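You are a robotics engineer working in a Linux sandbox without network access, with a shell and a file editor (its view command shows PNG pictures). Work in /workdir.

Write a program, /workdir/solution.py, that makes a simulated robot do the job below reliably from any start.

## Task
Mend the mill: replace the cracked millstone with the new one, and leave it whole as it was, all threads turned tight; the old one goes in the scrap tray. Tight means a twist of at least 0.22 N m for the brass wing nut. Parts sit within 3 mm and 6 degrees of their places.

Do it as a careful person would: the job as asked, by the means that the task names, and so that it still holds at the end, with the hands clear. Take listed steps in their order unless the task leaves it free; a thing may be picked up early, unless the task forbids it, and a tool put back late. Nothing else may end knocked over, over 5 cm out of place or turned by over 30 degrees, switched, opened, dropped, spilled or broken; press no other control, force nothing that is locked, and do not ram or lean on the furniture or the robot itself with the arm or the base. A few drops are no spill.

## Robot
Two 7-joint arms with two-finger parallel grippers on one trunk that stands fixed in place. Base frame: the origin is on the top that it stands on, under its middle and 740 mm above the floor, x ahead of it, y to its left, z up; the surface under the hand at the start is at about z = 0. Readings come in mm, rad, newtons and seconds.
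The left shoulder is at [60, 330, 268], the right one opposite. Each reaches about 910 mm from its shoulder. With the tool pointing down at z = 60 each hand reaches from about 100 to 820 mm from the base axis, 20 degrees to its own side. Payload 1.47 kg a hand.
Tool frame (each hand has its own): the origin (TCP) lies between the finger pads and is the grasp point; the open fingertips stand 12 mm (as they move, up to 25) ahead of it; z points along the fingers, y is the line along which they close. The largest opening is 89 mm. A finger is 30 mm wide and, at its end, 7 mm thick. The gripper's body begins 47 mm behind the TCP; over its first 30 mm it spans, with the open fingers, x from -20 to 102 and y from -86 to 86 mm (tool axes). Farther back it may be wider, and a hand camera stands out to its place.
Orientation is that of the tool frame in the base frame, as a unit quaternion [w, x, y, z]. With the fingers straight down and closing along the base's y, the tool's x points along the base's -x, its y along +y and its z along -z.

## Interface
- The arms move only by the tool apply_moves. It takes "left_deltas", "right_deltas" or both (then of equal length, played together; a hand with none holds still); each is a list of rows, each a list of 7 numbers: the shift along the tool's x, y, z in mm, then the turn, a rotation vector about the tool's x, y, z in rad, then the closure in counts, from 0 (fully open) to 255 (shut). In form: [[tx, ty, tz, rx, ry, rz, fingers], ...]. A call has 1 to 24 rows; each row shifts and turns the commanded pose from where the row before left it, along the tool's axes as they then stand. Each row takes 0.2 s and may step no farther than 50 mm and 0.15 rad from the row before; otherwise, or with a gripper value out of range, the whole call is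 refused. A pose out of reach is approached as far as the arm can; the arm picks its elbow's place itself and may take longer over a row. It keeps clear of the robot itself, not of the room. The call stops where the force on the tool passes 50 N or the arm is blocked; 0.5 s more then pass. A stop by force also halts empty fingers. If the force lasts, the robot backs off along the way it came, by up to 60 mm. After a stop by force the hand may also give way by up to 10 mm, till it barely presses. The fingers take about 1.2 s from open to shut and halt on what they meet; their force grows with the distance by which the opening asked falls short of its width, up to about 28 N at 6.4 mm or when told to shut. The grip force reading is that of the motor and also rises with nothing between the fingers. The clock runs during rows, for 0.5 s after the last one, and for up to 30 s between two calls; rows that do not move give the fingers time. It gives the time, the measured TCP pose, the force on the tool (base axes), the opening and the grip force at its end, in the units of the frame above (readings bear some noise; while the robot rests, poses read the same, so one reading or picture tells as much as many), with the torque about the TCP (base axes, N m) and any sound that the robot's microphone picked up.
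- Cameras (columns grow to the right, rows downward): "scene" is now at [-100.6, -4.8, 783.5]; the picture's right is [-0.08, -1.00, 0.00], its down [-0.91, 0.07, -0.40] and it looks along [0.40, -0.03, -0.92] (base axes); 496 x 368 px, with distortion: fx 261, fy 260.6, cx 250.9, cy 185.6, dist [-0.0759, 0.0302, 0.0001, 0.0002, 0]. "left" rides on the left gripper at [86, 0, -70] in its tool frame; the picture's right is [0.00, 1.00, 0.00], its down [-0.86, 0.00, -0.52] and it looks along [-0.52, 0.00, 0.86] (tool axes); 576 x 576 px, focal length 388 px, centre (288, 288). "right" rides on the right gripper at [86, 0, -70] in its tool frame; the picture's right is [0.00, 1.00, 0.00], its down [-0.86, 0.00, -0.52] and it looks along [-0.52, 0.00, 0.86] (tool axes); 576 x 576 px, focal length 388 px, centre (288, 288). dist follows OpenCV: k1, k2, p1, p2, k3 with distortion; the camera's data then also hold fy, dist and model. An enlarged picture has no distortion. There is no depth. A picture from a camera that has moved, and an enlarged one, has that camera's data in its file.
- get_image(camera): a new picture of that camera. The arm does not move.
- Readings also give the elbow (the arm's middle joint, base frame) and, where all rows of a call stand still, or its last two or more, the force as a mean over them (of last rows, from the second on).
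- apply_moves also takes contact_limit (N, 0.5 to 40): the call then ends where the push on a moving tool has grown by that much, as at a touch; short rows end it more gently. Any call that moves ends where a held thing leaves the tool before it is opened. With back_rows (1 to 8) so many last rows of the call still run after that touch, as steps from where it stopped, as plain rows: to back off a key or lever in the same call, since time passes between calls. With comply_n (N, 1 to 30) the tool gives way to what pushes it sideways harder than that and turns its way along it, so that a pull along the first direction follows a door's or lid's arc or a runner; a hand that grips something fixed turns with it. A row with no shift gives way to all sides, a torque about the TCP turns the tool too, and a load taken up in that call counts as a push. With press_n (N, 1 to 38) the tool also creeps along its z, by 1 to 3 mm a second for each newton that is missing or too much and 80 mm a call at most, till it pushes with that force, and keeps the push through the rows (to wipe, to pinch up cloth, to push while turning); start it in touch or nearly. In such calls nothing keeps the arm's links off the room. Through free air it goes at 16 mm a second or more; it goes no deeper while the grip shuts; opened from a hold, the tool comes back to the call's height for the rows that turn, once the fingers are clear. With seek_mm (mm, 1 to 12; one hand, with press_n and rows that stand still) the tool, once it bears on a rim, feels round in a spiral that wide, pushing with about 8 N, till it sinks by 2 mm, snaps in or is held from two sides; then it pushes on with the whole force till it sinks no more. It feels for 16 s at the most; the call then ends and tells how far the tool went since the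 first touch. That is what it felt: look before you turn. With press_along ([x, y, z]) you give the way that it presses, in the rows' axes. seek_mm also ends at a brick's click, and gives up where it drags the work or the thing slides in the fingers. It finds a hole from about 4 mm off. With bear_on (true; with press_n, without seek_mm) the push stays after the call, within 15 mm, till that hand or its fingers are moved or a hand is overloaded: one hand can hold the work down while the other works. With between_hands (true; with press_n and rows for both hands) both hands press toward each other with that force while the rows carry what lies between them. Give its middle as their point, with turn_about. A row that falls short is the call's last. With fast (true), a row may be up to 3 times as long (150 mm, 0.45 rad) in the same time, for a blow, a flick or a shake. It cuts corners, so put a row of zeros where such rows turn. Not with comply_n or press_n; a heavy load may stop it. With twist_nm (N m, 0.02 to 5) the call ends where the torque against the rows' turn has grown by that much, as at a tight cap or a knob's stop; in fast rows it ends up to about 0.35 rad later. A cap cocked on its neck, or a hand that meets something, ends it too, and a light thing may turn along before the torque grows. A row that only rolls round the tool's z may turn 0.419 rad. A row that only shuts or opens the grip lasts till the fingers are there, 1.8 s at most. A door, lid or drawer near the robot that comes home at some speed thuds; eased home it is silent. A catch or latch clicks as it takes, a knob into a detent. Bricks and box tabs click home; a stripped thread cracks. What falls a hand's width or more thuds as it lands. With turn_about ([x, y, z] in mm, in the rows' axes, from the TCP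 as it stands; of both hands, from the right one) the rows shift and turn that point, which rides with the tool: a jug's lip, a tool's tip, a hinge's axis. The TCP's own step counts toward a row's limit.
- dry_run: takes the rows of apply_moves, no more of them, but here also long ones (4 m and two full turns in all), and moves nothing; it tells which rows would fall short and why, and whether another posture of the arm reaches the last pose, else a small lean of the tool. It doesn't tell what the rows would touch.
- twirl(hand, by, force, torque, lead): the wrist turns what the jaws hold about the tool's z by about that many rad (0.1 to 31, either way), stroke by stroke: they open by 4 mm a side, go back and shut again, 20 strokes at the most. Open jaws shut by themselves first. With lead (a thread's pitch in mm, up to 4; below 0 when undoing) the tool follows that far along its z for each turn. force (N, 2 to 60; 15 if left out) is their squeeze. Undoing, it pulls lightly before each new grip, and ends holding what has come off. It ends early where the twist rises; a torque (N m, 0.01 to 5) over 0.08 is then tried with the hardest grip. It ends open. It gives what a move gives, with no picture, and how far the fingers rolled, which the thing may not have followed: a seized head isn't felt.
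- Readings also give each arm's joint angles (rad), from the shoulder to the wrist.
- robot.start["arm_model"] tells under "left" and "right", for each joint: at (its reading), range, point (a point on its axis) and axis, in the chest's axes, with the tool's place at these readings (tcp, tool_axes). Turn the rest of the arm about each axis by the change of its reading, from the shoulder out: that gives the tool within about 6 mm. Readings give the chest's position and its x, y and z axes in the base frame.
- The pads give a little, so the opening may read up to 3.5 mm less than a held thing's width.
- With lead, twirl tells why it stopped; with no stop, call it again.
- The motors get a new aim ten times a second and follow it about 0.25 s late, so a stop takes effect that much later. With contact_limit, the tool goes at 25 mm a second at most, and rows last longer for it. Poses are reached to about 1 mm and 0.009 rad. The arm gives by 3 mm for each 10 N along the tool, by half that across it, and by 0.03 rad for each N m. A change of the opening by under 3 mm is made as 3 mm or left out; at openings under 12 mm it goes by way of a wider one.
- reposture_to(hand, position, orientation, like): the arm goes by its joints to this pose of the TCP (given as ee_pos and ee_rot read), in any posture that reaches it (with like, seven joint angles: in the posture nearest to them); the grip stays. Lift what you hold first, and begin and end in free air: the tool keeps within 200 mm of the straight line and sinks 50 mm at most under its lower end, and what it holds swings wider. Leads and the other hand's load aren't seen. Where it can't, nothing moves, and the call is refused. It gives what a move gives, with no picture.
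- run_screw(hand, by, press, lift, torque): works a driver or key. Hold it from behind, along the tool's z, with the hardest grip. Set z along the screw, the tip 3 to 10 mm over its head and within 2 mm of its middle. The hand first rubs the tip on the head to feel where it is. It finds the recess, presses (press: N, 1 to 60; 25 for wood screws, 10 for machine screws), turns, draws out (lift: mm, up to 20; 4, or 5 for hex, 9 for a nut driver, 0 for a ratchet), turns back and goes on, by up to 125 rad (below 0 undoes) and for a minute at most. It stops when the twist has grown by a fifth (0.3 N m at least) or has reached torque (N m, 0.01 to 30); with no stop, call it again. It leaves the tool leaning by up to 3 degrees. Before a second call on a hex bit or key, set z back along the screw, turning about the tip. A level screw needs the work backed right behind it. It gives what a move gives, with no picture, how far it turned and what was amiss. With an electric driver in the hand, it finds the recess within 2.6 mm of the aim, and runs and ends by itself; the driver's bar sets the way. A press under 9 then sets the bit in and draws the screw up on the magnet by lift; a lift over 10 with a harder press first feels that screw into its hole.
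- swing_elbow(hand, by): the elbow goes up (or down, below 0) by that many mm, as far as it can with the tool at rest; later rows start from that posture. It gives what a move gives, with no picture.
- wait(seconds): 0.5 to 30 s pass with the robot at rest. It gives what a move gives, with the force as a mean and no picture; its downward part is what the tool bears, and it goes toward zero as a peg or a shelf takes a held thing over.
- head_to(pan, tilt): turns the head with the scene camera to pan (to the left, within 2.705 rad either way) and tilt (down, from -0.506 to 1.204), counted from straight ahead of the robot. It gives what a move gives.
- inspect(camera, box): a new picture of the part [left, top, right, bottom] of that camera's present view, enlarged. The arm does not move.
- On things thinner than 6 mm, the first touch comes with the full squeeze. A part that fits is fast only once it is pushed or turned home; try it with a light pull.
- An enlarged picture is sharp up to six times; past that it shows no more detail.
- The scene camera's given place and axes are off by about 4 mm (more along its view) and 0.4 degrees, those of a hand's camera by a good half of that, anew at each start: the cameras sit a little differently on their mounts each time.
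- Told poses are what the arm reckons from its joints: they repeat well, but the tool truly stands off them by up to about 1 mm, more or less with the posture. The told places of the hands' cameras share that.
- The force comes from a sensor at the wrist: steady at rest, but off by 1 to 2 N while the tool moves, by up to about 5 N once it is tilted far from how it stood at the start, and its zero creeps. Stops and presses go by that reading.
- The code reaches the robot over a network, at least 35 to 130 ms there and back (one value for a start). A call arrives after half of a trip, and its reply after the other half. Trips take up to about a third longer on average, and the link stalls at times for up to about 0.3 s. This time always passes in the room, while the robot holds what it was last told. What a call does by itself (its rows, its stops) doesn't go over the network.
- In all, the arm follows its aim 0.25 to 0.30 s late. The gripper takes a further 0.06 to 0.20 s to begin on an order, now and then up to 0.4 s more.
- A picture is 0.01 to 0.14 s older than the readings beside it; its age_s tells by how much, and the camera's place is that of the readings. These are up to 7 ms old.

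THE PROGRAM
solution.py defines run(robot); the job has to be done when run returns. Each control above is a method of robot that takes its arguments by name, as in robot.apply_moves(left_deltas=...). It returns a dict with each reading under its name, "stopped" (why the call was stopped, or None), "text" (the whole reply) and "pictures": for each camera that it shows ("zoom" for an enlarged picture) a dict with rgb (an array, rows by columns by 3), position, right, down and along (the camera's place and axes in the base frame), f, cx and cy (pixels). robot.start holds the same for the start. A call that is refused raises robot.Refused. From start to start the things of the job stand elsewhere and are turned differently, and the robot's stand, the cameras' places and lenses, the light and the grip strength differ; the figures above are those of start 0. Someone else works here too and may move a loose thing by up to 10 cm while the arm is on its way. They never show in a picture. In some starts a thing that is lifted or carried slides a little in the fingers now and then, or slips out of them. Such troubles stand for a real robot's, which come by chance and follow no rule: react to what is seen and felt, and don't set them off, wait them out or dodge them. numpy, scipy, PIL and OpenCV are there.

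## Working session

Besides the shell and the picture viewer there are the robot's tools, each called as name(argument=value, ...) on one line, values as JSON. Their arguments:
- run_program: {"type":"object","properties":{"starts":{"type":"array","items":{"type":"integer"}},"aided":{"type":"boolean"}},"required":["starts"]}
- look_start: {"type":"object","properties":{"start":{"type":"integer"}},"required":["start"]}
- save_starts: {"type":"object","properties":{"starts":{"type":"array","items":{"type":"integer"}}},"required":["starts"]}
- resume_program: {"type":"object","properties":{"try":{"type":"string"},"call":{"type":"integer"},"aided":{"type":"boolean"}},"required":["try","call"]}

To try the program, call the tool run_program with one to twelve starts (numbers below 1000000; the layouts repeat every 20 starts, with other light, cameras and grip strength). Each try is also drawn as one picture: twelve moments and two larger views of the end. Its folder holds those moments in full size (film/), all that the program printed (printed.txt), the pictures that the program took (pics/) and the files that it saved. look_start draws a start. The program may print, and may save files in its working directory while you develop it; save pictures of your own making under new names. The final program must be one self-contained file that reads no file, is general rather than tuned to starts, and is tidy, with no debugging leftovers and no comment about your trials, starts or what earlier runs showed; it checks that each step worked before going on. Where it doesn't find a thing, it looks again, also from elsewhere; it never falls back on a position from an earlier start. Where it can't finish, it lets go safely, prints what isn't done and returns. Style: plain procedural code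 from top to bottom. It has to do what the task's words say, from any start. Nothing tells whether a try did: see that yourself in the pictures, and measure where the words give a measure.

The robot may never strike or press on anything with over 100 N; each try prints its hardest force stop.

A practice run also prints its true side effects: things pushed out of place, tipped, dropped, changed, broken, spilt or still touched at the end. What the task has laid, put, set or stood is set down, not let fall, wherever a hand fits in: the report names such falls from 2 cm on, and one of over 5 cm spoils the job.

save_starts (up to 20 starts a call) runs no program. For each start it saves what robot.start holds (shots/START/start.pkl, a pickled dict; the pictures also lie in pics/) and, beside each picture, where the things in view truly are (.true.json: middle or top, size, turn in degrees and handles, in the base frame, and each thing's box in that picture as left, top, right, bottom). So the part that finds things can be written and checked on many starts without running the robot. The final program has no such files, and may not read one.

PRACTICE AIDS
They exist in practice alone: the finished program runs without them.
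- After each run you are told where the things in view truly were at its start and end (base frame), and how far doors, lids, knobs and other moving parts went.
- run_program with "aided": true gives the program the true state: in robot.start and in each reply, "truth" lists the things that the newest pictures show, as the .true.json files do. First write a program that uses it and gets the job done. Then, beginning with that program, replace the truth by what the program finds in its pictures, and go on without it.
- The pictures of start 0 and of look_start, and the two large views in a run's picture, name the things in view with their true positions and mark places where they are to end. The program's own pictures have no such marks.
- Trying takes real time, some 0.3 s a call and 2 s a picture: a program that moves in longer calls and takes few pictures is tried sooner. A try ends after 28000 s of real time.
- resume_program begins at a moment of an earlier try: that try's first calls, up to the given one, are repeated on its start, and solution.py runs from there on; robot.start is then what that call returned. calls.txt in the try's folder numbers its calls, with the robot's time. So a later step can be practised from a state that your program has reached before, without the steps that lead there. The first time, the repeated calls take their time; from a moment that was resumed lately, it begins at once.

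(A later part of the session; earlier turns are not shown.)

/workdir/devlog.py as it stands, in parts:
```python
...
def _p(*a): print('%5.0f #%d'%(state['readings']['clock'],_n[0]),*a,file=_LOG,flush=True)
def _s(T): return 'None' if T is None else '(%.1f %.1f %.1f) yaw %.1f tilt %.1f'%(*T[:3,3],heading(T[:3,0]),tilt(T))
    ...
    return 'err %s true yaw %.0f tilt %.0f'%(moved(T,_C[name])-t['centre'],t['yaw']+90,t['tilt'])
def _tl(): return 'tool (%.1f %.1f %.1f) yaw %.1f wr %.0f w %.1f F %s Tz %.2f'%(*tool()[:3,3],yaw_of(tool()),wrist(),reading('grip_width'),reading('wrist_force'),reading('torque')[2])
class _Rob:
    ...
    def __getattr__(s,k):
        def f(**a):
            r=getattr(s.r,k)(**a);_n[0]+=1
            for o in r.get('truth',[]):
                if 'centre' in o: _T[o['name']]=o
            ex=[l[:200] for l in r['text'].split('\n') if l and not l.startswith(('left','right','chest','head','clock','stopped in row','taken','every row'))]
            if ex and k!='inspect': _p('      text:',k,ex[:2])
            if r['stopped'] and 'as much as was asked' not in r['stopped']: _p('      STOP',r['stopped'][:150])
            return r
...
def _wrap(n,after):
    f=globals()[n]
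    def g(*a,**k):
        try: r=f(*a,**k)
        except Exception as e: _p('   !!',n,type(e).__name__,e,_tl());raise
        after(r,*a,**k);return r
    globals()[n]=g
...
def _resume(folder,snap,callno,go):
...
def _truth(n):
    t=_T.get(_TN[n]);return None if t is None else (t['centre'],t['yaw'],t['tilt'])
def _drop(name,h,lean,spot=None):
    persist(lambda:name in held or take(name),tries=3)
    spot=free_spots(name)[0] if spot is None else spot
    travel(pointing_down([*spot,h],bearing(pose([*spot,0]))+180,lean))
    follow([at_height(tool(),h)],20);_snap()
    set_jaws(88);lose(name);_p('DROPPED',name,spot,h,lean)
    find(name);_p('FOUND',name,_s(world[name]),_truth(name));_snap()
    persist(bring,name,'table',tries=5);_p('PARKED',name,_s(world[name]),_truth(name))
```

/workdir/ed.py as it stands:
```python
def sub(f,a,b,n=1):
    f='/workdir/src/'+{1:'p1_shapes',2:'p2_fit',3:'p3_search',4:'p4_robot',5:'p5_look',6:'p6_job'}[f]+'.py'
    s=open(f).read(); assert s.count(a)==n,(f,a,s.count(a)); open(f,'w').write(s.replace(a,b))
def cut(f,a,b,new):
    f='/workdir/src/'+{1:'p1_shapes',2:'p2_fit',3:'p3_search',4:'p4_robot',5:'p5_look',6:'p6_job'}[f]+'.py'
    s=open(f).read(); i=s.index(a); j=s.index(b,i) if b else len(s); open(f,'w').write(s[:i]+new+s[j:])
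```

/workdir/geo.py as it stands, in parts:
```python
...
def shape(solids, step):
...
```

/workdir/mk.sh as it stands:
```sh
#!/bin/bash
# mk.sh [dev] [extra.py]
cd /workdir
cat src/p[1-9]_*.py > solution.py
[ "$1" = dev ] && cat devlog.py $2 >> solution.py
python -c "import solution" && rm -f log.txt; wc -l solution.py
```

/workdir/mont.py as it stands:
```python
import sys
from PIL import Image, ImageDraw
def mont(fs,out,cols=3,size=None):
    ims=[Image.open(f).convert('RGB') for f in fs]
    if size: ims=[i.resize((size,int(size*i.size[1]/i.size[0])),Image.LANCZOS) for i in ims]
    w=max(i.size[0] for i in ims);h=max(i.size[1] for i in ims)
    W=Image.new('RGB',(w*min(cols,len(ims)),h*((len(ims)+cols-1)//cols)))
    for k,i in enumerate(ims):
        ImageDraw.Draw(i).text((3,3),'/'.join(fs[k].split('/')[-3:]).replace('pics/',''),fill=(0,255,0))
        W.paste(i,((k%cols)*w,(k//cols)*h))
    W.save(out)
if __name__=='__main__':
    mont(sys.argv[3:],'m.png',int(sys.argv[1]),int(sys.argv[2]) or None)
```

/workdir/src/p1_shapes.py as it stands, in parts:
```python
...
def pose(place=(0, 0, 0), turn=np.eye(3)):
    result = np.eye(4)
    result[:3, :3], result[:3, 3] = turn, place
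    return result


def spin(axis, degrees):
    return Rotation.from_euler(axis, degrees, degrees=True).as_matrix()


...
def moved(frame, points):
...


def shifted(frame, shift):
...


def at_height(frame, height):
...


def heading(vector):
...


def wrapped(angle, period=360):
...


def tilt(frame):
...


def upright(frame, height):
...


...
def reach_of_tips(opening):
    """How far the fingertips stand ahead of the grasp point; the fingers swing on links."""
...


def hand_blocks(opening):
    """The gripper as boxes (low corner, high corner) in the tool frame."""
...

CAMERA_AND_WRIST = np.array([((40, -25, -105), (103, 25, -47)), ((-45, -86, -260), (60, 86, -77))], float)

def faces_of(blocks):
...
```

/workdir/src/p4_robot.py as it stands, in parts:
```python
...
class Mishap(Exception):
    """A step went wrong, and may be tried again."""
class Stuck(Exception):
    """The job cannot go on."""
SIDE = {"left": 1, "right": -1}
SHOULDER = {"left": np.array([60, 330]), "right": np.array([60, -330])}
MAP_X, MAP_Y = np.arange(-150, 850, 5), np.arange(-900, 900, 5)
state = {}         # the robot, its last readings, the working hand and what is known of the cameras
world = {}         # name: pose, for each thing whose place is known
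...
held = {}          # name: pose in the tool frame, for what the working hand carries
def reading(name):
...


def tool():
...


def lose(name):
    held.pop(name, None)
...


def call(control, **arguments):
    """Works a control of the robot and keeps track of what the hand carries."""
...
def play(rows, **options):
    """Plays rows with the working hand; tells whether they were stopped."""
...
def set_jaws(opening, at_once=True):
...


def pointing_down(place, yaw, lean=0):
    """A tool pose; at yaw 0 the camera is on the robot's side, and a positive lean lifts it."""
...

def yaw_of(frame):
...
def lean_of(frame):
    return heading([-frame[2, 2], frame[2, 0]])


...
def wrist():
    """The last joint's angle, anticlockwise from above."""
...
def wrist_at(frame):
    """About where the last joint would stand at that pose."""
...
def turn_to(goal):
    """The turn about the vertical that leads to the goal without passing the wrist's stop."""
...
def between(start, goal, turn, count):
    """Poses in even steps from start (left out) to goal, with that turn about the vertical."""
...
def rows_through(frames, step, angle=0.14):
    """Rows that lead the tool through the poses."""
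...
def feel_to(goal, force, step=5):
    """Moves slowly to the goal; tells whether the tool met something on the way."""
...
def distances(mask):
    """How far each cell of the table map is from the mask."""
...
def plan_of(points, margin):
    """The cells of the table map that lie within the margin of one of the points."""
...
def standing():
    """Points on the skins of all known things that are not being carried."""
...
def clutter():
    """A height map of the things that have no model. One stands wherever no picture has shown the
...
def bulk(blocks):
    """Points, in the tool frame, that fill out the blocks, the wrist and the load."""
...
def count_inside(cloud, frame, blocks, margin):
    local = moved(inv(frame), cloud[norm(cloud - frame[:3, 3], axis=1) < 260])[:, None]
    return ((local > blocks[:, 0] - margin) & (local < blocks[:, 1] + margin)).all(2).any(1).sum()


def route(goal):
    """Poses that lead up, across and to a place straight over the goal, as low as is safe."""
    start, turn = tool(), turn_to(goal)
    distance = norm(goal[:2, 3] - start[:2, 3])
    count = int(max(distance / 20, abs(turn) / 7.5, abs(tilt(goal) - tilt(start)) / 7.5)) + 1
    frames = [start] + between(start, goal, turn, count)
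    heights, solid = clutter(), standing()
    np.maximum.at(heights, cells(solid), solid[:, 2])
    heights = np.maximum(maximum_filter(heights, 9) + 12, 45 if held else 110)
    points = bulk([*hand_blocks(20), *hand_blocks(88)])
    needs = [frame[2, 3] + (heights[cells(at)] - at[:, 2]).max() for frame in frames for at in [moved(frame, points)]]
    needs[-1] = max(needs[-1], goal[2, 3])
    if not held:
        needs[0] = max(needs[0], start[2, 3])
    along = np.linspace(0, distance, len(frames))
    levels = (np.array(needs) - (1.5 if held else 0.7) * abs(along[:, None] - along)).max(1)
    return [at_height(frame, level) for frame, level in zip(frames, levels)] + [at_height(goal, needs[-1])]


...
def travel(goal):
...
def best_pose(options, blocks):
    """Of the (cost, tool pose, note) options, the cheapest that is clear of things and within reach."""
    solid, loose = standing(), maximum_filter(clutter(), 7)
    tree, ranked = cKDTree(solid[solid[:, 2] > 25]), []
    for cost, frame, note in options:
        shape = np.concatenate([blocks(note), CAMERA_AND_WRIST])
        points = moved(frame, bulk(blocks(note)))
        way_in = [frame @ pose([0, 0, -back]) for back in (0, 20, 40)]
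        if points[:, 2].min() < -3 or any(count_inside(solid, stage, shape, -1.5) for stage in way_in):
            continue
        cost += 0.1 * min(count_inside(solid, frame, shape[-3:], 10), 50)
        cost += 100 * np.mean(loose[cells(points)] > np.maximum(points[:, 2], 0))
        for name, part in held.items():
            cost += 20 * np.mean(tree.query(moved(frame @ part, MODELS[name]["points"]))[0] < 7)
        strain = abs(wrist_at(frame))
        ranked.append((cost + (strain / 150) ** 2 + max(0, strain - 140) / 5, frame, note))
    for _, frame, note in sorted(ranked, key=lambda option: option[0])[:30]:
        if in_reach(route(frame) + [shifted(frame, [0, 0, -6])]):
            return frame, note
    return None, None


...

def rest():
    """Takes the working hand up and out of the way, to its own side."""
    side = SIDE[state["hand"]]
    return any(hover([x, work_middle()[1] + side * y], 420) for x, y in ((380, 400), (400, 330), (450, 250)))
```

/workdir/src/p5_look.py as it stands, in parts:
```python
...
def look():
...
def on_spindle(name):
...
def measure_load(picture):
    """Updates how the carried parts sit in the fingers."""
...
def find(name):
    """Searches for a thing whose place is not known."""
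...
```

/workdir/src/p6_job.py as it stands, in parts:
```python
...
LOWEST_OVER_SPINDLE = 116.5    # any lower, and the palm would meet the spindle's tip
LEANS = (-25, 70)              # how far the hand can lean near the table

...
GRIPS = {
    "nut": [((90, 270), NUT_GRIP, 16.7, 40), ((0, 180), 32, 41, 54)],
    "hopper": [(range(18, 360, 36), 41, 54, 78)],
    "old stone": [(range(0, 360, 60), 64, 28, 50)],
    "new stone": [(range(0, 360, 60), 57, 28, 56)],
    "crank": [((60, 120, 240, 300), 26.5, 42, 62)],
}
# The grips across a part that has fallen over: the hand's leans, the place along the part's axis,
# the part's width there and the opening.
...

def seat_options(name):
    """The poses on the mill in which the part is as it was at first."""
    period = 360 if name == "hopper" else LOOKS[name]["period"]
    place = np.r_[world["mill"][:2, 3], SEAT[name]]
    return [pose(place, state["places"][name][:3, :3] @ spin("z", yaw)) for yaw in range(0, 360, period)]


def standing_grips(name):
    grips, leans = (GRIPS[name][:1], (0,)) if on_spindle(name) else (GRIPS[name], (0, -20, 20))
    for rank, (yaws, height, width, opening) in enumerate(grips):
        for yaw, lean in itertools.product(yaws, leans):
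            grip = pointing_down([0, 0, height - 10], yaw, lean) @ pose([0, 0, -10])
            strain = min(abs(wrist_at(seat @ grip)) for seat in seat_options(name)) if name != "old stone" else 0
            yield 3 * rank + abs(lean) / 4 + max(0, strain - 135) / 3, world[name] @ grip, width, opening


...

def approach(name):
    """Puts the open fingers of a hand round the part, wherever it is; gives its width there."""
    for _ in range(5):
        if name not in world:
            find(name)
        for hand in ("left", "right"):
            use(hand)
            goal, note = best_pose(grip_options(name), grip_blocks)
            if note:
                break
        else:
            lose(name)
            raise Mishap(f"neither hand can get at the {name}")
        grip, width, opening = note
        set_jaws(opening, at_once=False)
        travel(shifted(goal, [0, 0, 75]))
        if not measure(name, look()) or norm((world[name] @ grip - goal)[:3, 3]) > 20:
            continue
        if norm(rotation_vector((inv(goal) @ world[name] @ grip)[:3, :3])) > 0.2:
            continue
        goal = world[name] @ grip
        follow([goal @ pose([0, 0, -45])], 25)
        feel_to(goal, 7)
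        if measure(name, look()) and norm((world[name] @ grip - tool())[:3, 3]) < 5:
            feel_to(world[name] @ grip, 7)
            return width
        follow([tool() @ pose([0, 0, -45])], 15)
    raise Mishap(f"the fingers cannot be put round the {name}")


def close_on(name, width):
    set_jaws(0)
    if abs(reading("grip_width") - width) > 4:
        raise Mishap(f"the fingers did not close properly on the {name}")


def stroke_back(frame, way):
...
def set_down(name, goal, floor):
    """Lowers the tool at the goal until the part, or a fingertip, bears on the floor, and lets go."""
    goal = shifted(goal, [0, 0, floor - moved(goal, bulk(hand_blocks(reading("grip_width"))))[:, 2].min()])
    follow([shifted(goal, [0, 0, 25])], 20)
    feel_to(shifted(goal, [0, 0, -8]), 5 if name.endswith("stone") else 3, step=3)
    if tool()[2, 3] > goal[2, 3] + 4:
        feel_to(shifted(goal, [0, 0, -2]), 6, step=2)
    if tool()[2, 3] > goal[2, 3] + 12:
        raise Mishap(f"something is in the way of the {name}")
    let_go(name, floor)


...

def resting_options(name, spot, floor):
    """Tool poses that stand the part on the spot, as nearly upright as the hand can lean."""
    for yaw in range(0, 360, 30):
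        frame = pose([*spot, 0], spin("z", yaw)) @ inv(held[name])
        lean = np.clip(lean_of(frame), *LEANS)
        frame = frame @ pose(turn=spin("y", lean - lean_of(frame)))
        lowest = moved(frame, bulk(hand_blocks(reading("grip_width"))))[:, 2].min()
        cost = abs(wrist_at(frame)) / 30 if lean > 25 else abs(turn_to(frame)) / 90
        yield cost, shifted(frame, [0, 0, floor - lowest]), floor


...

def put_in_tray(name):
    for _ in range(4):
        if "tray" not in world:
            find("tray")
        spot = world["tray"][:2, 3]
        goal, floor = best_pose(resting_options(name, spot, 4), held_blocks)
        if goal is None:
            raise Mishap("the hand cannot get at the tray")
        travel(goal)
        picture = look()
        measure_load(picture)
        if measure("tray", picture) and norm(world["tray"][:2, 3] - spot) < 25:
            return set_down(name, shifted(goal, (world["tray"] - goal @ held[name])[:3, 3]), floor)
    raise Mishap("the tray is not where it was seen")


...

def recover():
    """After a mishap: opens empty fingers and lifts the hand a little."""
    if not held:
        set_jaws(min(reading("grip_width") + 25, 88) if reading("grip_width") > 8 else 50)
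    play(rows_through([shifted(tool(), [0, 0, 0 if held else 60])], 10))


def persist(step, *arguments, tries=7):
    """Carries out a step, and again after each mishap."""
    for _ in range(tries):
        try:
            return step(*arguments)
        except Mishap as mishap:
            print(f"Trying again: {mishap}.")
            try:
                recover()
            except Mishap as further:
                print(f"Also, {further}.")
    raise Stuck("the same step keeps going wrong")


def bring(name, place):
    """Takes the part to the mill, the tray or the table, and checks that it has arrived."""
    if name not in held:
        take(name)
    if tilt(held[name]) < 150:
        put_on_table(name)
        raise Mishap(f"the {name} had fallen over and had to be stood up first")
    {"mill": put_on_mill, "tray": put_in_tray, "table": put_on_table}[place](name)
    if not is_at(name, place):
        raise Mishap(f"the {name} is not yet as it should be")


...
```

View /workdir/runs/019_start3/film.png

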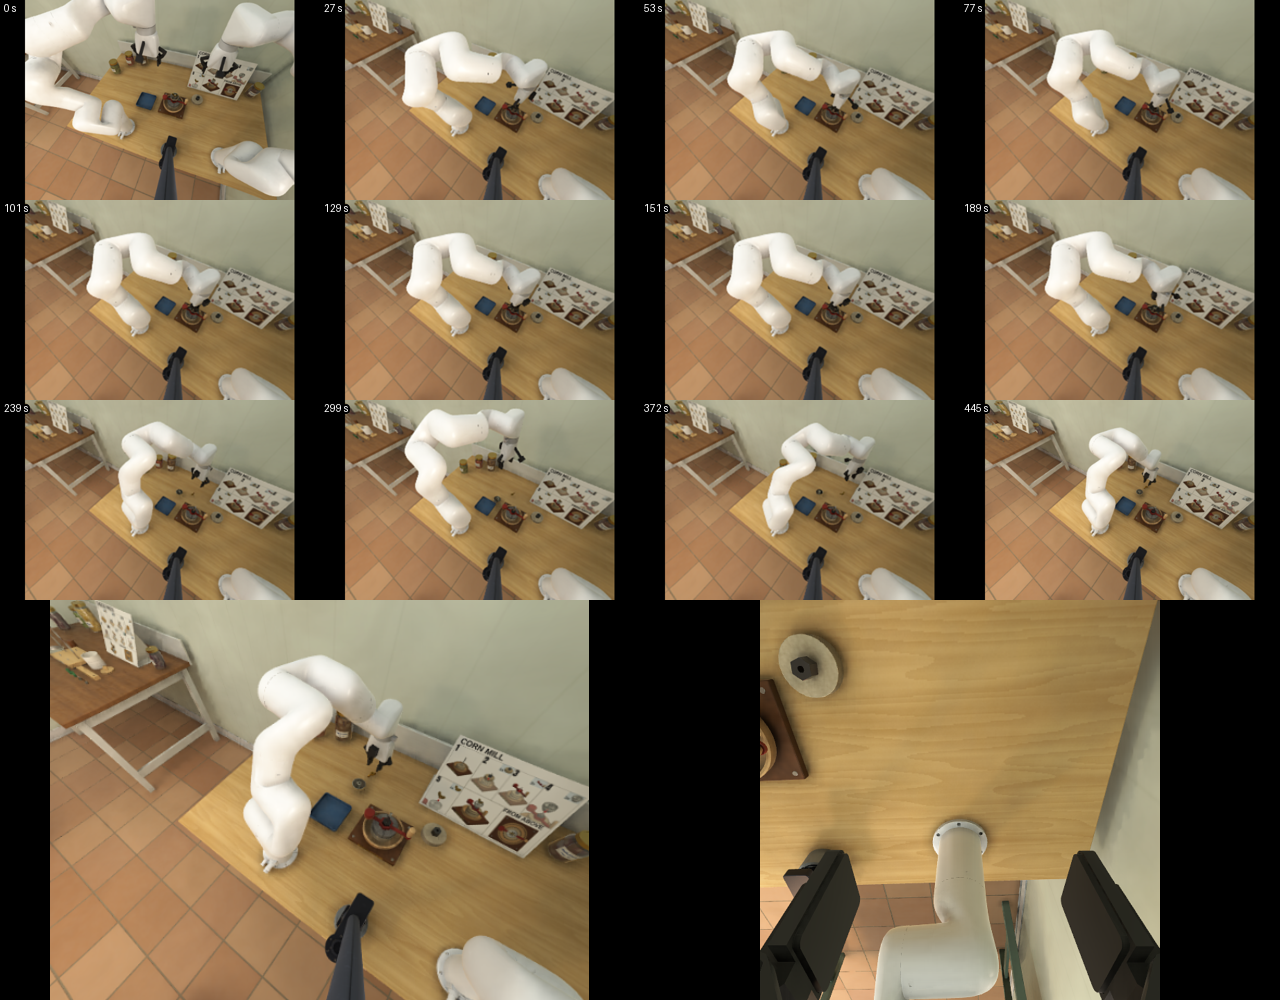

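```bash
cd /workdir; cat > e1.py <<'E'
from ed import *
sub(1,'''CAMERA_AND_WRIST = np.array([((40, -25, -105), (103, 25, -47)), ((-45, -86, -260), (60, 86, -77))], float)''',
'''CAMERA_AND_WRIST = np.array([((40, -25, -105), (103, 25, -47)), ((-45, -86, -200), (60, 86, -77)),
                             ((-110, -110, -310), (110, 110, -200))], float)''')
sub(4,'''    return heading([-frame[2, 2], frame[2, 0]])''','''    return wrapped(heading([-frame[2, 2], frame[2, 0]]) - 20) + 20''')
sub(4,'''cloud[norm(cloud - frame[:3, 3], axis=1) < 260]''','''cloud[norm(cloud - frame[:3, 3], axis=1) < 330]''')
sub(4,'''count_inside(solid, frame, shape[-3:], 10)''','''count_inside(solid, frame, shape[-4:], 10)''')
sub(6,'LEANS = (-25, 70) ','LEANS = (-25, 60) ')
cut(6,'# The grips across a part that has fallen over','def seat_options','''# Makeshift grips for a part that has fallen: the point between the fingers and the line along which
# they close (both in the part's frame), the part's width there and the opening.
PINCHES = {
    "nut": [((0, 0, 15.5), 90, 40, 54), ((0, 0, 5.5), 0, 16.7, 32),
            ((0, 16, 16), 0, 3.2, 20), ((0, -16, 16), 0, 3.2, 20)],
    "hopper": [((0, 0, 27), line, 55, 78) for line in range(0, 180, 18)],
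}


''')
cut(6,'def standing_grips','def approach','''def proper_grips(name):
    grips, leans = (GRIPS[name][:1], (0,)) if on_spindle(name) else (GRIPS[name], (0, -20, 20))
    for rank, (yaws, height, width, opening) in enumerate(grips):
        for yaw, lean in itertools.product(yaws, leans):
            grip = pointing_down([0, 0, height - 10], yaw, lean) @ pose([0, 0, -10])
            strain = min(abs(wrist_at(seat @ grip)) for seat in seat_options(name)) if name != "old stone" else 0
            if tilt(world[name] @ grip) > 135 and tilt(world[name]) < (35 if name in PINCHES else 65):
                yield 3 * rank + abs(lean) / 4 + max(0, strain - 135) / 3, world[name] @ grip, width, opening


def makeshift_grips(name):
    """Grips on a fallen part, the best being those from which the hand can lean it back to upright."""
    leans = np.linspace(*LEANS, 7) if name == "hopper" else (0,)
    for point, line, width, opening in PINCHES[name]:
        for side, lean, share, depth in itertools.product((0, 180), leans, (0, 0.6), (10, 5)):
            across = world[name][:3, :3] @ spin("z", line + side)[:, 0]
            slope = np.degrees(np.arcsin(across[2]))
            if abs(slope) * (1 - share) < 23:
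                turn = spin("ZXY", [heading(across) - 90, share * slope, 180 + lean])
                frame = pose(moved(world[name], point), turn) @ pose([0, 0, depth - reach_of_tips(width)])
                needed = lean_of(inv(world[name]) @ frame)
                short = abs(needed - np.clip(needed, *LEANS))
                cost = short / 8 + (abs(lean) + abs(needed)) / 60 + abs(slope) * (0.05 + share / 6) + 12 / depth
                yield cost + 3 * (width < 6), frame, width, opening


def grip_options(name):
    """Each grip's cost and tool pose, and a note: its pose on the part, whether it is makeshift,
    the part's width and the opening."""
    grips = [(False, *grip) for grip in proper_grips(name)]
    if name in PINCHES and not on_spindle(name):
        grips += [(True, *grip) for grip in makeshift_grips(name)]
    for makeshift, cost, frame, width, opening in grips:
        lift = max(0, -1.5 - moved(frame, faces_of(hand_blocks(width)))[..., 2].min())
        frame = shifted(frame, [0, 0, lift])
        if lift < 9:
            yield cost + lift / 3 + 12 * makeshift, frame, (inv(world[name]) @ frame, makeshift, width, opening)


def grip_blocks(note):
    *_, width, opening = note
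    return np.concatenate([hand_blocks(width + 6), hand_blocks(opening)])


''')
sub(6,'        grip, width, opening = note\n','        grip, state["makeshift"], width, opening = note\n')
sub(6,'''    if abs(reading("grip_width") - width) > 4:
        raise''','''    if abs(reading("grip_width") - width) > 4:
        if not on_spindle(name):
            lose(name)
        raise''')
sub(6,'''    if tilt(held[name]) < 150:
        put_on_table(name)
        raise Mishap(f"the {name} had fallen over and had to be stood up first")''','''    if state["makeshift"]:
        put_on_table(name)
        raise Mishap(f"the {name} had fallen and had to be stood up first")''')
sub(6,'tries=7','tries=10')
cut(6,'def resting_options','def put_in_tray','''def resting_options(name, spot, floor, spot_cost=0):
    """Tool poses that stand the part on the spot, as nearly upright as the hand can lean."""
    for yaw in range(0, 360, 30):
        frame = pose([*spot, 0], spin("z", yaw)) @ inv(held[name])
        lean = np.clip(lean_of(frame), *LEANS)
        frame = frame @ pose(turn=spin("y", lean - lean_of(frame)))
        lowest = moved(frame, bulk(hand_blocks(reading("grip_width"))))[:, 2].min()
        cost = abs(abs(wrist_at(frame)) - 50) / 30 if lean > 25 else abs(turn_to(frame)) / 90
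        yield spot_cost + cost, shifted(frame, [0, 0, floor - lowest]), floor


def free_spots(name):
    """Places on the bare table with room round them, with a cost for each, the handiest first."""
    room = 140 if "crank" in held else 110 if name.endswith("stone") else 85
    i, j = np.nonzero(distances(plan_of(standing(), 5) | (clutter() > 0))[::4, ::4] > room)
    spots = np.stack([MAP_X[4 * i], MAP_Y[4 * j]], 1)
    reach = norm(spots - SHOULDER[state["hand"]], axis=1)
    aside = SIDE[state["hand"]] * (spots - world["mill"][:2, 3])[:, 1]
    cost = norm(spots - world["mill"][:2, 3], axis=1) + 2 * np.maximum(80 - aside, 0)
    cost += 5 * np.maximum(abs(reach - 420) - 180, 0) + 5 * np.maximum(200 - spots[:, 0], 0)
    return [(cost[k] / 40, spots[k]) for k in np.argsort(cost)]


def put_on_table(name):
    options = [option for cost, spot in free_spots(name)[:160:10] for option in resting_options(name, spot, 0, cost)]
    goal, _ = best_pose(options, held_blocks)
    if goal is None:
        raise Stuck(f"there is no room to put the {name} down")
    travel(goal)
    measure_load(look())
    set_down(name, goal, 0)


''')
E
python e1.py
sed -i 's/spot=free_spots(name)\[0\] if/spot=free_spots(name)[0][1] if/' devlog.py
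cat >> devlog.py <<'E'
def _bp(r,o,b):
    if r[0] is not None: _p('   best',r[0][:3,3],'yaw %.0f wrist_at %.0f lean %.0f tilt %.0f'%(yaw_of(r[0]),wrist_at(r[0]),lean_of(r[0]),tilt(r[0])),r[1][1:] if isinstance(r[1],tuple) else '')
    else: _p('   best NONE')
_wrap('best_pose',_bp)
E
sed -i "s/'stopped in row','taken','every row'/'stopped in row','taken','every row','stops so far'/" devlog.py
cat > x_r.py <<'E'
def _go():
    state['closure']['left']=255;state['makeshift']=True
    persist(bring,'nut','table',tries=5);_p('PARKED',_s(world['nut']),_truth('nut'),reading('joint angles'))
    _drop('hopper',70,58)
    _drop('nut',60,60)
    _drop('hopper',200,50)
_resume('019_start3',250,250,_go)
E
./mk.sh dev x_r.py; grep -n "" runs/019_start3/calls.txt | sed -n '245,253p' | cut -c1-150
```

```text
1478 solution.py
245:245 374.2 s apply_moves
246:246 376.8 s apply_moves
247:247 376.9 s get_image
248:248 377.7 s apply_moves
249:249 379.3 s apply_moves
250:250 380.9 s apply_moves
251:251 381.3 s dry_run
252:252 381.4 s dry_run
253:253 381.5 s dry_run
```

resume_program(try="runs/019_start3", call=250, aided=true)

```text
start 3: the program crashed; ended at 498 s after 54 calls; force stops 0; side effects: none; picture: runs/020_start3/film.png
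truly, at the start (base frame, mm): new millstone middle [435.0, -110.0, 24.0], turned -159.0 degrees; mill crank middle [330.0, 55.0, 109.0], turned -90.0 degrees; mill hopper middle [330.0, 60.0, 124.0], turned -90.0 degrees; brass wing nut middle [330.0, 60.0, 155.0], turned -90.0 degrees; cracked millstone middle [330.0, 60.0, 80.0], turned -90.0 degrees; scrap tray top [300.0, 270.0, 4.0], turned -90.0 degrees; scrap tray middle [300.0, 270.0, 11.0], turned -90.0 degrees; corn mill leaflet middle [637.0, -221.0, 133.0], turned -91.0 degrees
truly, at the end (base frame, mm): new millstone middle [435.0, -110.0, 24.0], turned -159.0 degrees; mill crank middle [330.0, 55.0, 109.0], turned -90.0 degrees; mill hopper middle [499.0, 212.0, 23.0], turned 69.0 degrees; brass wing nut middle [509.0, 120.0, 12.0], turned -31.0 degrees; cracked millstone middle [330.0, 60.0, 80.0], turned -90.0 degrees; scrap tray top [299.0, 270.0, 4.0], turned -90.0 degrees; scrap tray middle [299.0, 270.0, 11.0], turned -90.0 degrees; canning jar middle [700.0, 460.0, 84.0], turned -76.0 degrees; corn mill leaflet middle [637.0, -221.0, 133.0], turned -91.0 degrees
Trying again: the nut slipped out of the fingers.
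Traceback (most recent call last):
  File "solution.py", line 1453, in run
    try: go()
         ~~^^
  File "solution.py", line 1475, in _go
    _drop('hopper',70,58)
    ~~~~~^^^^^^^^^^^^^^^^
  File "solution.py", line 1466, in _drop
    find(name);_p('FOUND',name,_s(world[name]),_truth(name));_snap()
    ~~~~^^^^^^
  File "solution.py", line 939, in find
    for picture, from_head in outlooks(near):
                              ~~~~~~~~^^^^^^
  File "solution.py", line 925, in outlooks
    if hover(near, 330, angles):
       ~~~~~^^^^^^^^^^^^^^^^^^^
  File "solution.py", line 734, in hover
    follow(frames, 28 if held else 45)
    ~~~~~~^^^^^^^^^^^^^^^^^^^^^^^^^^^^
  File "solution.py", line 1415, in g
    try: r=f(*a,**k)
           ~^^^^^^^^
  File "solution.py", line 608, in follow
    raise Mishap("the hand did not get where it was sent")
<run_path>.Mishap: the hand did not get where it was sent
```

```bash
cd /workdir; cut -c1-200 runs/020*/log.txt; python mont.py 2 500 $(ls runs/020_start3/film/* | tail -4)
```

```text
  381 #251    best [437.9 390.7  26. ] yaw -223 wrist_at -52 lean 60 tilt 120 
  394 #253    at [-0.5  0.  -0.1] tool (437.4 390.7 266.3) yaw -223.3 wr 51 w 41.2 F [0.0, -1.2, 0.2] Tz 0.14
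  394 #254    conv nut 1 (442.1 387.7 242.0) yaw 115.9 tilt 30.4 a 0.79 k 0.84 True err [ 0.1  0.5 -1.1] true yaw 121 tilt 30
  394 #254    load nut [-18.4  -0.9  16.8] 90.5 -87.2
  397 #255    at [-0.8 -0.4 -0.5] tool (437.1 390.3 53.0) yaw -222.9 wr 26 w 41.2 F [0.0, -1.4, 0.2] Tz 0.16
  397 #256       STOP stopped in row 11 (left hand): the held thing left the tool; the commanded pose is now the measured one
  400 #256    !! feel_to Mishap the nut slipped out of the fingers tool (437.7 390.8 25.7) yaw -223.7 wr 23 w 12.8 F [-0.1, -1.6, 1.1] Tz 0.16
  404 #258 RECOVER
  408 #260    at [-0.7  0.6  0.2] tool (441.0 388.0 330.2) yaw -261.3 wr 60 w 38.0 F [0.5, 0.0, 0.5] Tz 0.00
  413 #266    at [-1.   0.7 -1.7] tool (426.5 401.3 168.3) yaw -169.3 wr 133 w 38.0 F [0.3, 0.0, 0.5] Tz -0.01
  417 #269    at [1.  0.2 1.9] tool (428.5 400.8 171.9) yaw -268.9 wr 54 w 38.0 F [0.3, -0.3, 0.5] Tz -0.01
  417 #270    conv nut 2 (426.6 401.6 0.7) yaw 47.1 tilt 0.0 a 0.68 k 0.83 True err [ 0.6 -0.4  0.2] true yaw 47 tilt 0
  417 #270 EXAMINE nut [427.5 400.6   8.2] True
  417 #271    best [426.6 401.6  27.7] yaw -223 wrist_at -54 lean 0 tilt 180 (False, 16.7, 40)
  423 #272    at [ 0.2 -0.1 -0.7] tool (426.8 401.5 134.3) yaw -223.2 wr 89 w 40.8 F [0.4, -0.2, 0.5] Tz -0.01
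  423 #273    conv nut 1 (426.9 401.6 0.7) yaw 46.8 tilt 0.0 a 0.73 k 0.80 True err [ 0.9 -0.4  0.2] true yaw 47 tilt 0
  424 #274    at [ 0.2 -0.1  0.2] tool (427.1 401.5 72.9) yaw -223.2 wr 83 w 40.8 F [0.5, 0.1, 0.4] Tz -0.01
  427 #275    feel [426.9 401.6  27.7] 7  tool (426.9 401.2 28.1) yaw -223.2 wr 78 w 40.8 F [0.5, -0.1, 0.5] Tz 0.00
  427 #276    conv nut 1 (427.0 401.4 0.7) yaw 47.4 tilt 0.0 a 0.69 k 0.79 True err [ 1.  -0.6  0.2] true yaw 47 tilt 0
  428 #277    feel [427.  401.4  27.7] 7  tool (426.8 401.3 27.9) yaw -222.7 wr 79 w 40.8 F [0.3, 0.0, 0.3] Tz -0.01
  430 #278    closed nut tool (426.8 401.4 27.8) yaw -222.7 wr 79 w 16.8 F [0.3, 0.1, 0.4] Tz -0.01
  431 #279    at [ 0.5 -0.1  0. ] tool (427.3 401.3 57.8) yaw -222.7 wr 82 w 16.8 F [0.3, 0.0, 0.0] Tz -0.01
  431 #279 TAKEN nut left
  431 #280    best [509.8 119.9  27.1] yaw -210 wrist_at -5 lean 0 tilt 180 
  440 #281    at [ 0.3 -0.1 -1.5] tool (510.1 119.8 79.8) yaw -210.3 wr 138 w 16.8 F [0.5, 0.0, -0.1] Tz -0.01
  440 #282    conv nut 1 (509.4 120.8 50.9) yaw 58.7 tilt 1.3 a 0.74 k 0.76 True err [ 0.3  0.6 -0.6] true yaw 59 tilt 0
  440 #282    load nut [-1.1 -0.6 28.9] 1.5 -89.0
  442 #283    at [0.  0.5 0.5] tool (509.8 120.4 54.5) yaw -209.7 wr 138 w 16.8 F [0.4, 0.1, 0.2] Tz 0.00
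  445 #284    feel [509.8 119.9  21. ] 3 hit tool (509.9 119.6 27.9) yaw -210.1 wr 136 w 16.8 F [0.5, 0.3, 0.8] Tz -0.01
  448 #286    at [-0.1  0.4  0.4] tool (509.8 120.0 98.2) yaw -210.1 wr 138 w 44.8 F [0.3, 0.1, 0.1] Tz -0.01
  448 #287    conv nut 1 (509.7 120.0 0.0) yaw 59.4 tilt 0.0 a 0.68 k 0.77 True err [ 0.7  0.  -0.5] true yaw 59 tilt 0
  448 #287 LETGO nut
  448 #287 PARKED (509.7 120.0 0.0) yaw 59.4 tilt 0.0 ([509.0, 120.0, 12.0], -31.0, 0) [1.014, 1.021, -1.124, 1.438, -2.192, -1.276, 2.416]
  448 #288    best [470.9 238.8  41. ] yaw -198 wrist_at -5 lean 0 tilt 180 (False, 54, 78)
  476 #289    at [-0.4 -0.3  0.2] tool (470.5 238.5 135.2) yaw -197.9 wr 133 w 78.0 F [0.4, 0.0, 0.1] Tz -0.01
  476 #290    conv hopper 1 (469.5 238.5 0.0) yaw 4.2 tilt 0.0 a 0.75 k 0.93 True err [ 0.5 -0.5  0. ] true yaw 134 tilt 0
  477 #291    at [-0.1  0.7 -0.6] tool (469.4 239.2 85.4) yaw -197.4 wr 130 w 78.0 F [0.6, 0.2, 0.1] Tz -0.01
  479 #292    feel [469.5 238.5  41. ] 7  tool (469.3 238.0 41.8) yaw -197.8 wr 127 w 78.0 F [0.4, 0.2, 0.1] Tz 0.01
  479 #293    conv hopper 1 (469.5 238.5 0.0) yaw -4.4 tilt 0.0 a 0.78 k 0.90 True err [ 0.5 -0.5  0. ] true yaw 134 tilt 0
  480 #294    feel [469.5 238.5  41. ] 7  tool (470.1 239.0 40.4) yaw -197.7 wr 127 w 78.0 F [0.4, 0.0, 0.2] Tz 0.00
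  482 #295    closed hopper tool (469.4 238.2 40.6) yaw -197.7 wr 127 w 55.2 F [0.4, 0.0, 0.4] Tz -0.01
  484 #296    at [0.2 0.3 0.7] tool (469.6 238.5 71.3) yaw -197.7 wr 129 w 55.2 F [0.4, 0.1, -0.3] Tz -0.01
  484 #296 TAKEN hopper left
  487 #297    at [ 0.   0.  -0.3] tool (490.0 220.0 99.4) yaw -193.9 wr 47 w 55.2 F [0.2, -0.4, -0.5] Tz 0.06
  488 #298    at [-0.1  0.2  0.1] tool (489.9 220.2 70.1) yaw -194.0 wr 49 w 55.2 F [0.1, -0.5, -0.4] Tz 0.09
  490 #299 DROPPED hopper [490 220] 70 58
  498 #304    !! follow Mishap the hand did not get where it was sent tool (512.0 217.2 323.9) yaw -264.5 wr 108 w 87.6 F [0.6, -0.2, 0.2] Tz -0.01
```

View /workdir/m.png

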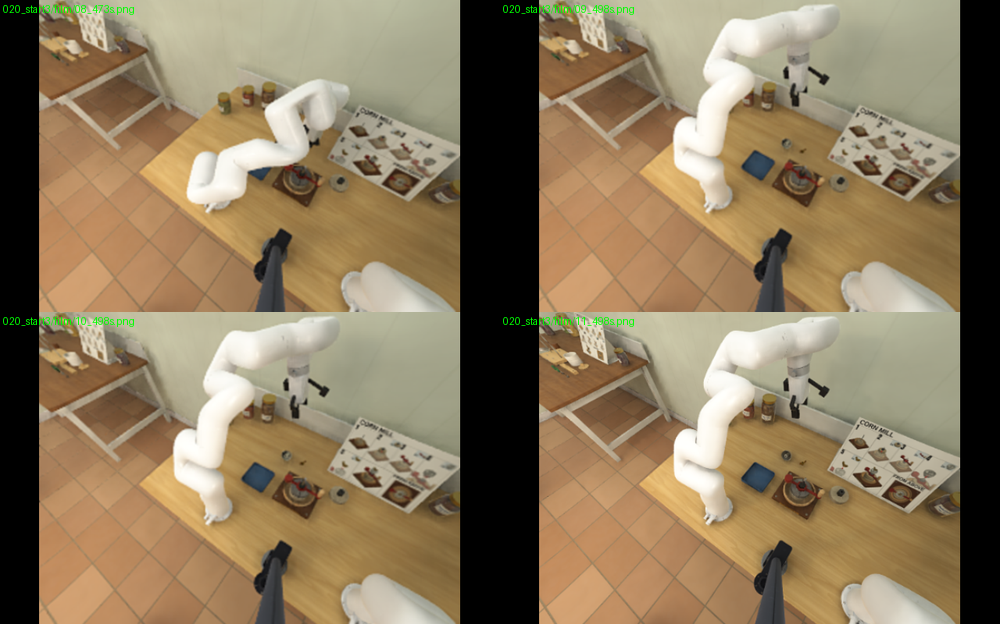

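```bash
cd /workdir; cat > e2.py <<'E'
from ed import *
cut(4,'def route(goal)','    heights, solid = clutter()','''def route(goal):
    """Poses that lead up, across and to a place straight over the goal, as low as is safe. A hand
    that leans far is set upright for the way."""
    frames = [tool()]
    first, last = (end if tilt(end) > 150 else pointing_down(end[:3, 3], yaw_of(end)) for end in (tool(), goal))
    for stage, turn in ((first, 0), (last, turn_to(goal)), (goal, 0)):
        change = norm(stage[:2, 3] - frames[-1][:2, 3]) / 20, turn / 7.5, (tilt(stage) - tilt(frames[-1])) / 7.5
        frames += between(frames[-1], stage, turn, int(np.ceil(np.abs(change).max())))
''')
sub(4,'''        needs[0] = max(needs[0], start[2, 3])
    along = np.linspace(0, distance, len(frames))
''','''        needs[0] = max(needs[0], frames[0][2, 3])
    along = np.array([norm(frame[:2, 3] - goal[:2, 3]) for frame in frames])
''')
sub(4,'''def rest():''','''def unwind():
    """Takes the hand up and back to the arm's usual posture if the wrist has turned over."""
    joints = reading("joint angles")
    if joints[5] < -0.2 or abs(joints[4]) > 2:
        play(rows_through([at_height(tool(), 380)], 30))
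        call("reposture_to", hand=state["hand"], position=[380, SIDE[state["hand"]] * 330, 420],
             orientation=[0, 1, 0, 0], like=[0, -0.4, 0, 1.7, 0, 1.8, 0])


def rest():''')
sub(6,'''    leans = np.linspace(*LEANS, 7) if name == "hopper" else (0,)''','''    leans = (-24, 0, 24) if name == "hopper" else (0,)''')
sub(6,'abs(abs(wrist_at(frame)) - 50) / 30','abs(abs(wrist_at(frame)) - 85) / 10')
sub(6,'''    feel_to(shifted(goal, [0, 0, -8]), 5 if''','''    feel_to(shifted(goal, [0, 0, 1.5 if state["makeshift"] else -8]), 5 if''')
cut(6,'def recover','def persist','''def recover():
    """After a mishap: opens empty fingers and lifts the hand a little."""
    if not held:
        set_jaws(min(reading("grip_width") + 25, 88) if reading("grip_width") > 8 else 50)
        play(rows_through([shifted(tool(), [0, 0, 60])], 10))
        unwind()


''')
E
python e2.py
python - <<'E'
s=open('/workdir/devlog.py').read()
s=s.replace("""'tool (%.1f %.1f %.1f) yaw %.1f wr %.0f w %.1f F %s Tz %.2f'%(*tool()[:3,3],yaw_of(tool()),wrist(),reading('grip_width'),reading('wrist_force'),reading('torque')[2])""",
"""'tool (%.1f %.1f %.1f) yaw %.1f wr %.0f w %.1f F %s Tz %.2f j %s'%(*tool()[:3,3],yaw_of(tool()),wrist(),reading('grip_width'),reading('wrist_force'),reading('torque')[2],np.array(reading('joint angles')[:6]))""")
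s=s.replace("""    find(name);_p('FOUND'""","""    recover();persist(find,name);_p('FOUND'""")
open('/workdir/devlog.py','w').write(s)
E
./mk.sh dev x_r.py
```

```text
1490 solution.py
```

resume_program(try="runs/019_start3", call=250, aided=true)

```text
start 3: the program ran to its end; ended at 596 s after 134 calls; force stops 0; side effects: none; picture: runs/021_start3/film.png
truly, at the start (base frame, mm): new millstone middle [435.0, -110.0, 24.0], turned -159.0 degrees; mill crank middle [330.0, 55.0, 109.0], turned -90.0 degrees; mill hopper middle [330.0, 60.0, 124.0], turned -90.0 degrees; brass wing nut middle [330.0, 60.0, 155.0], turned -90.0 degrees; cracked millstone middle [330.0, 60.0, 80.0], turned -90.0 degrees; scrap tray top [300.0, 270.0, 4.0], turned -90.0 degrees; scrap tray middle [300.0, 270.0, 11.0], turned -90.0 degrees; corn mill leaflet middle [637.0, -221.0, 133.0], turned -91.0 degrees
truly, at the end (base frame, mm): new millstone middle [435.0, -110.0, 24.0], turned -159.0 degrees; mill crank middle [330.0, 55.0, 109.0], turned -90.0 degrees; mill hopper middle [469.0, 239.0, 20.0], turned 44.0 degrees; brass wing nut middle [513.0, 120.0, 7.0], turned 88.0 degrees; cracked millstone middle [330.0, 60.0, 80.0], turned -90.0 degrees; scrap tray top [299.0, 270.0, 4.0], turned -90.0 degrees; scrap tray middle [299.0, 270.0, 11.0], turned -90.0 degrees; corn mill leaflet middle [637.0, -221.0, 133.0], turned -91.0 degrees; canning jar middle [700.0, 460.0, 84.0], turned -76.0 degrees
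Trying again: the nut slipped out of the fingers.
Trying again: the nut had fallen and had to be stood up first.
Trying again: the nut had fallen and had to be stood up first.
Trying again: the nut had fallen and had to be stood up first.
Trying again: the nut had fallen and had to be stood up first.
STUCK the same step keeps going wrong
real 310
```

```bash
cd /workdir; cut -c1-200 runs/021*/log.txt | grep -v "   at \|feel" | head -120
```

```text
  381 #251    best [444.8 395.3  26. ] yaw -253 wrist_at -83 lean 60 tilt 120 
  381 #252       STOP stopped in row 17 (left hand): the held thing left the tool; the commanded pose is now the measured one
  388 #252    !! follow Mishap the nut slipped out of the fingers tool (536.1 194.9 70.5) yaw -172.0 wr 23 w 12.4 F [0.3, -0.3, 0.5] Tz 0.00 j [ 0.3  0.3 -0.1  2.1  0.   0.7]
  391 #254 RECOVER
  408 #266    conv nut 3 (529.8 113.6 12.4) yaw -22.7 tilt 119.0 a 0.60 k 0.83 True err [ 2.6 -0.2 -0.2] true yaw 156 tilt 118
  408 #266 EXAMINE nut [523.7 115.2   8.2] True
  408 #267    best [517.4 119.3  23.7] yaw -204 wrist_at 1 lean 0 tilt 180 (True, 40, 54)
  415 #269    conv nut 1 (529.7 113.9 12.4) yaw 157.2 tilt 118.9 a 0.65 k 0.93 True err [ 2.6  0.1 -0.1] true yaw 156 tilt 118
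  419 #272    conv nut 1 (529.7 113.9 12.9) yaw 156.7 tilt 118.9 a 0.73 k 0.61 True err [2.6 0.1 0.3] true yaw 156 tilt 118
  421 #274    closed nut tool (517.6 119.6 24.8) yaw -204.1 wr 0 w 42.0 F [0.4, 0.1, 0.9] Tz -0.01 j [ 0.4  0.4  0.   2.1 -0.   0.6]
  423 #275 TAKEN nut left
  423 #276    best [526.9 120.3  28.4] yaw -179 wrist_at 25 lean -25 tilt 155 
  430 #278    conv nut 1 (536.1 120.1 59.3) yaw -164.7 tilt 93.5 a 0.77 k 0.52 True err [3.6 0.  0.6] true yaw 180 tilt 93
  430 #278    load nut [14.7 -0.  10.1] 118.6 178.4
  437 #283    conv nut 1 (521.6 118.2 0.0) yaw 166.6 tilt 0.0 a 0.33 k 0.59 False err [ 9.6 -1.8  4.5] true yaw 177 tilt 118
  437 #283    conv nut 1 (521.4 118.4 0.0) yaw 165.1 tilt 0.0 a 0.33 k 0.57 False err [ 9.4 -1.6  4.5] true yaw 177 tilt 118
  437 #283 LETGO nut
  440 #285 RECOVER
  457 #297    conv nut 3 (524.2 119.2 12.4) yaw 175.8 tilt 120.8 a 0.61 k 0.89 True err [ 2.4 -0.3 -0.5] true yaw 177 tilt 118
  457 #297 EXAMINE nut [520.9 119.9   8.2] True
  457 #298    best [510.9 119.9  23.3] yaw -184 wrist_at 21 lean 0 tilt 180 (True, 40, 54)
  463 #300    conv nut 1 (524.2 119.6 12.5) yaw 176.4 tilt 120.7 a 0.65 k 0.89 True err [ 2.3  0.1 -0.4] true yaw 177 tilt 118
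  468 #303    conv nut 1 (524.6 119.6 12.9) yaw 176.2 tilt 119.8 a 0.73 k 0.67 True err [2.7 0.  0.2] true yaw 177 tilt 118
  470 #305    closed nut tool (511.4 120.0 24.4) yaw -183.2 wr 22 w 42.0 F [0.2, 0.8, 2.7] Tz 0.01 j [ 0.4  0.4  0.   2.1 -0.   0.6]
  472 #306 TAKEN nut left
  472 #307    best [526.5 119.7  28.4] yaw -180 wrist_at 24 lean -25 tilt 155 
  479 #309    conv nut 1 (534.8 119.1 58.7) yaw 172.6 tilt 93.7 a 0.77 k 0.52 True err [ 3.3  0.  -0.1] true yaw 180 tilt 93
  479 #309    load nut [14.3  0.1 10.5] 118.8 -179.4
  486 #314    conv nut 1 (523.1 117.7 0.0) yaw 174.0 tilt 0.0 a 0.37 k 0.61 True err [ 9.1 -1.3  4.5] true yaw 176 tilt 118
  486 #314 LETGO nut
  489 #316 RECOVER
  489 #317    best [523.1 117.7  27. ] yaw 84 wrist_at -71 lean 0 tilt 180 (False, 16.7, 40)
  496 #319    conv nut 1 (521.4 117.5 0.0) yaw 174.9 tilt 0.0 a 0.27 k 0.84 False err [ 7.4 -1.5  4.5] true yaw 176 tilt 118
  496 #319    conv nut 1 (521.6 117.1 0.0) yaw 162.9 tilt 0.0 a 0.26 k 0.79 False err [ 7.6 -1.9  4.5] true yaw 176 tilt 118
  510 #331    conv nut 3 (525.5 118.5 12.9) yaw 177.3 tilt 120.8 a 0.61 k 0.91 True err [1.6 0.3 0. ] true yaw 176 tilt 118
  510 #331 EXAMINE nut [522.6 119.9   8.2] True
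  510 #332    best [512.2 119.6  22.4] yaw -184 wrist_at 21 lean 0 tilt 180 (True, 40, 54)
  516 #334    conv nut 1 (525.6 118.7 12.9) yaw 177.1 tilt 120.6 a 0.65 k 0.87 True err [1.7 0.5 0.1] true yaw 176 tilt 118
  521 #337    conv nut 1 (525.7 118.7 13.2) yaw 177.1 tilt 119.7 a 0.75 k 0.66 True err [1.8 0.4 0.5] true yaw 176 tilt 118
  524 #339    closed nut tool (513.2 119.2 24.5) yaw -183.7 wr 22 w 42.0 F [1.0, 0.5, 3.9] Tz -0.01 j [ 0.4  0.4  0.   2.1 -0.   0.6]
  525 #340 TAKEN nut left
  525 #341    best [526.  119.8  28.4] yaw -179 wrist_at 25 lean -25 tilt 155 
  533 #343    conv nut 1 (534.2 120.1 59.0) yaw 178.6 tilt 94.1 a 0.76 k 0.52 True err [ 3.8 -0.1  0.2] true yaw 180 tilt 94
  533 #343    load nut [14.   0.1 10.5] 119.0 -178.3
  539 #348    conv nut 1 (521.3 117.8 0.0) yaw 173.4 tilt 0.0 a 0.35 k 0.59 True err [ 9.3 -1.2  4.5] true yaw 178 tilt 118
  539 #348 LETGO nut
  543 #350 RECOVER
  543 #351    best [521.3 117.8  27. ] yaw 83 wrist_at -72 lean 0 tilt 180 (False, 16.7, 40)
  550 #353    conv nut 1 (519.4 121.1 0.0) yaw -0.1 tilt 0.0 a 0.26 k 0.82 False err [7.4 2.1 4.5] true yaw 178 tilt 118
  550 #353    conv nut 1 (519.6 117.1 0.0) yaw 162.3 tilt 0.0 a 0.25 k 0.77 False err [ 7.6 -1.9  4.5] true yaw 178 tilt 118
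  564 #365    conv nut 3 (523.8 118.9 12.5) yaw 179.6 tilt 120.7 a 0.61 k 0.92 True err [ 1.9  0.4 -0.4] true yaw 178 tilt 118
  564 #365 EXAMINE nut [520.8 120.1   8.2] True
  564 #366    best [510.5 119.6  23.4] yaw -182 wrist_at 23 lean 0 tilt 180 (True, 40, 54)
  571 #368    conv nut 1 (523.8 119.0 12.5) yaw 179.3 tilt 120.6 a 0.64 k 0.87 True err [ 1.9  0.6 -0.3] true yaw 178 tilt 118
  575 #371    conv nut 1 (524.1 119.1 12.8) yaw 178.7 tilt 119.7 a 0.74 k 0.67 True err [2.1 0.7 0.1] true yaw 178 tilt 118
  578 #373    closed nut tool (511.2 120.3 24.7) yaw -182.5 wr 24 w 42.0 F [0.1, 0.0, 0.5] Tz 0.00 j [ 0.3  0.4  0.1  2.1 -0.   0.6]
  579 #374 TAKEN nut left
  579 #375    best [526.7 120.7  28.5] yaw -179 wrist_at 25 lean -25 tilt 155 
  586 #377    conv nut 1 (535.9 121.1 59.4) yaw -170.9 tilt 94.3 a 0.78 k 0.52 True err [ 4.5 -0.2  0.5] true yaw 181 tilt 94
  586 #377    load nut [14.6  0.5  9.9] 119.3 179.6
  593 #382    conv nut 1 (522.0 118.5 0.0) yaw 165.0 tilt 0.0 a 0.36 k 0.62 True err [ 9.  -1.5  4.5] true yaw 178 tilt 118
  593 #382 LETGO nut
  596 #384 RECOVER
```

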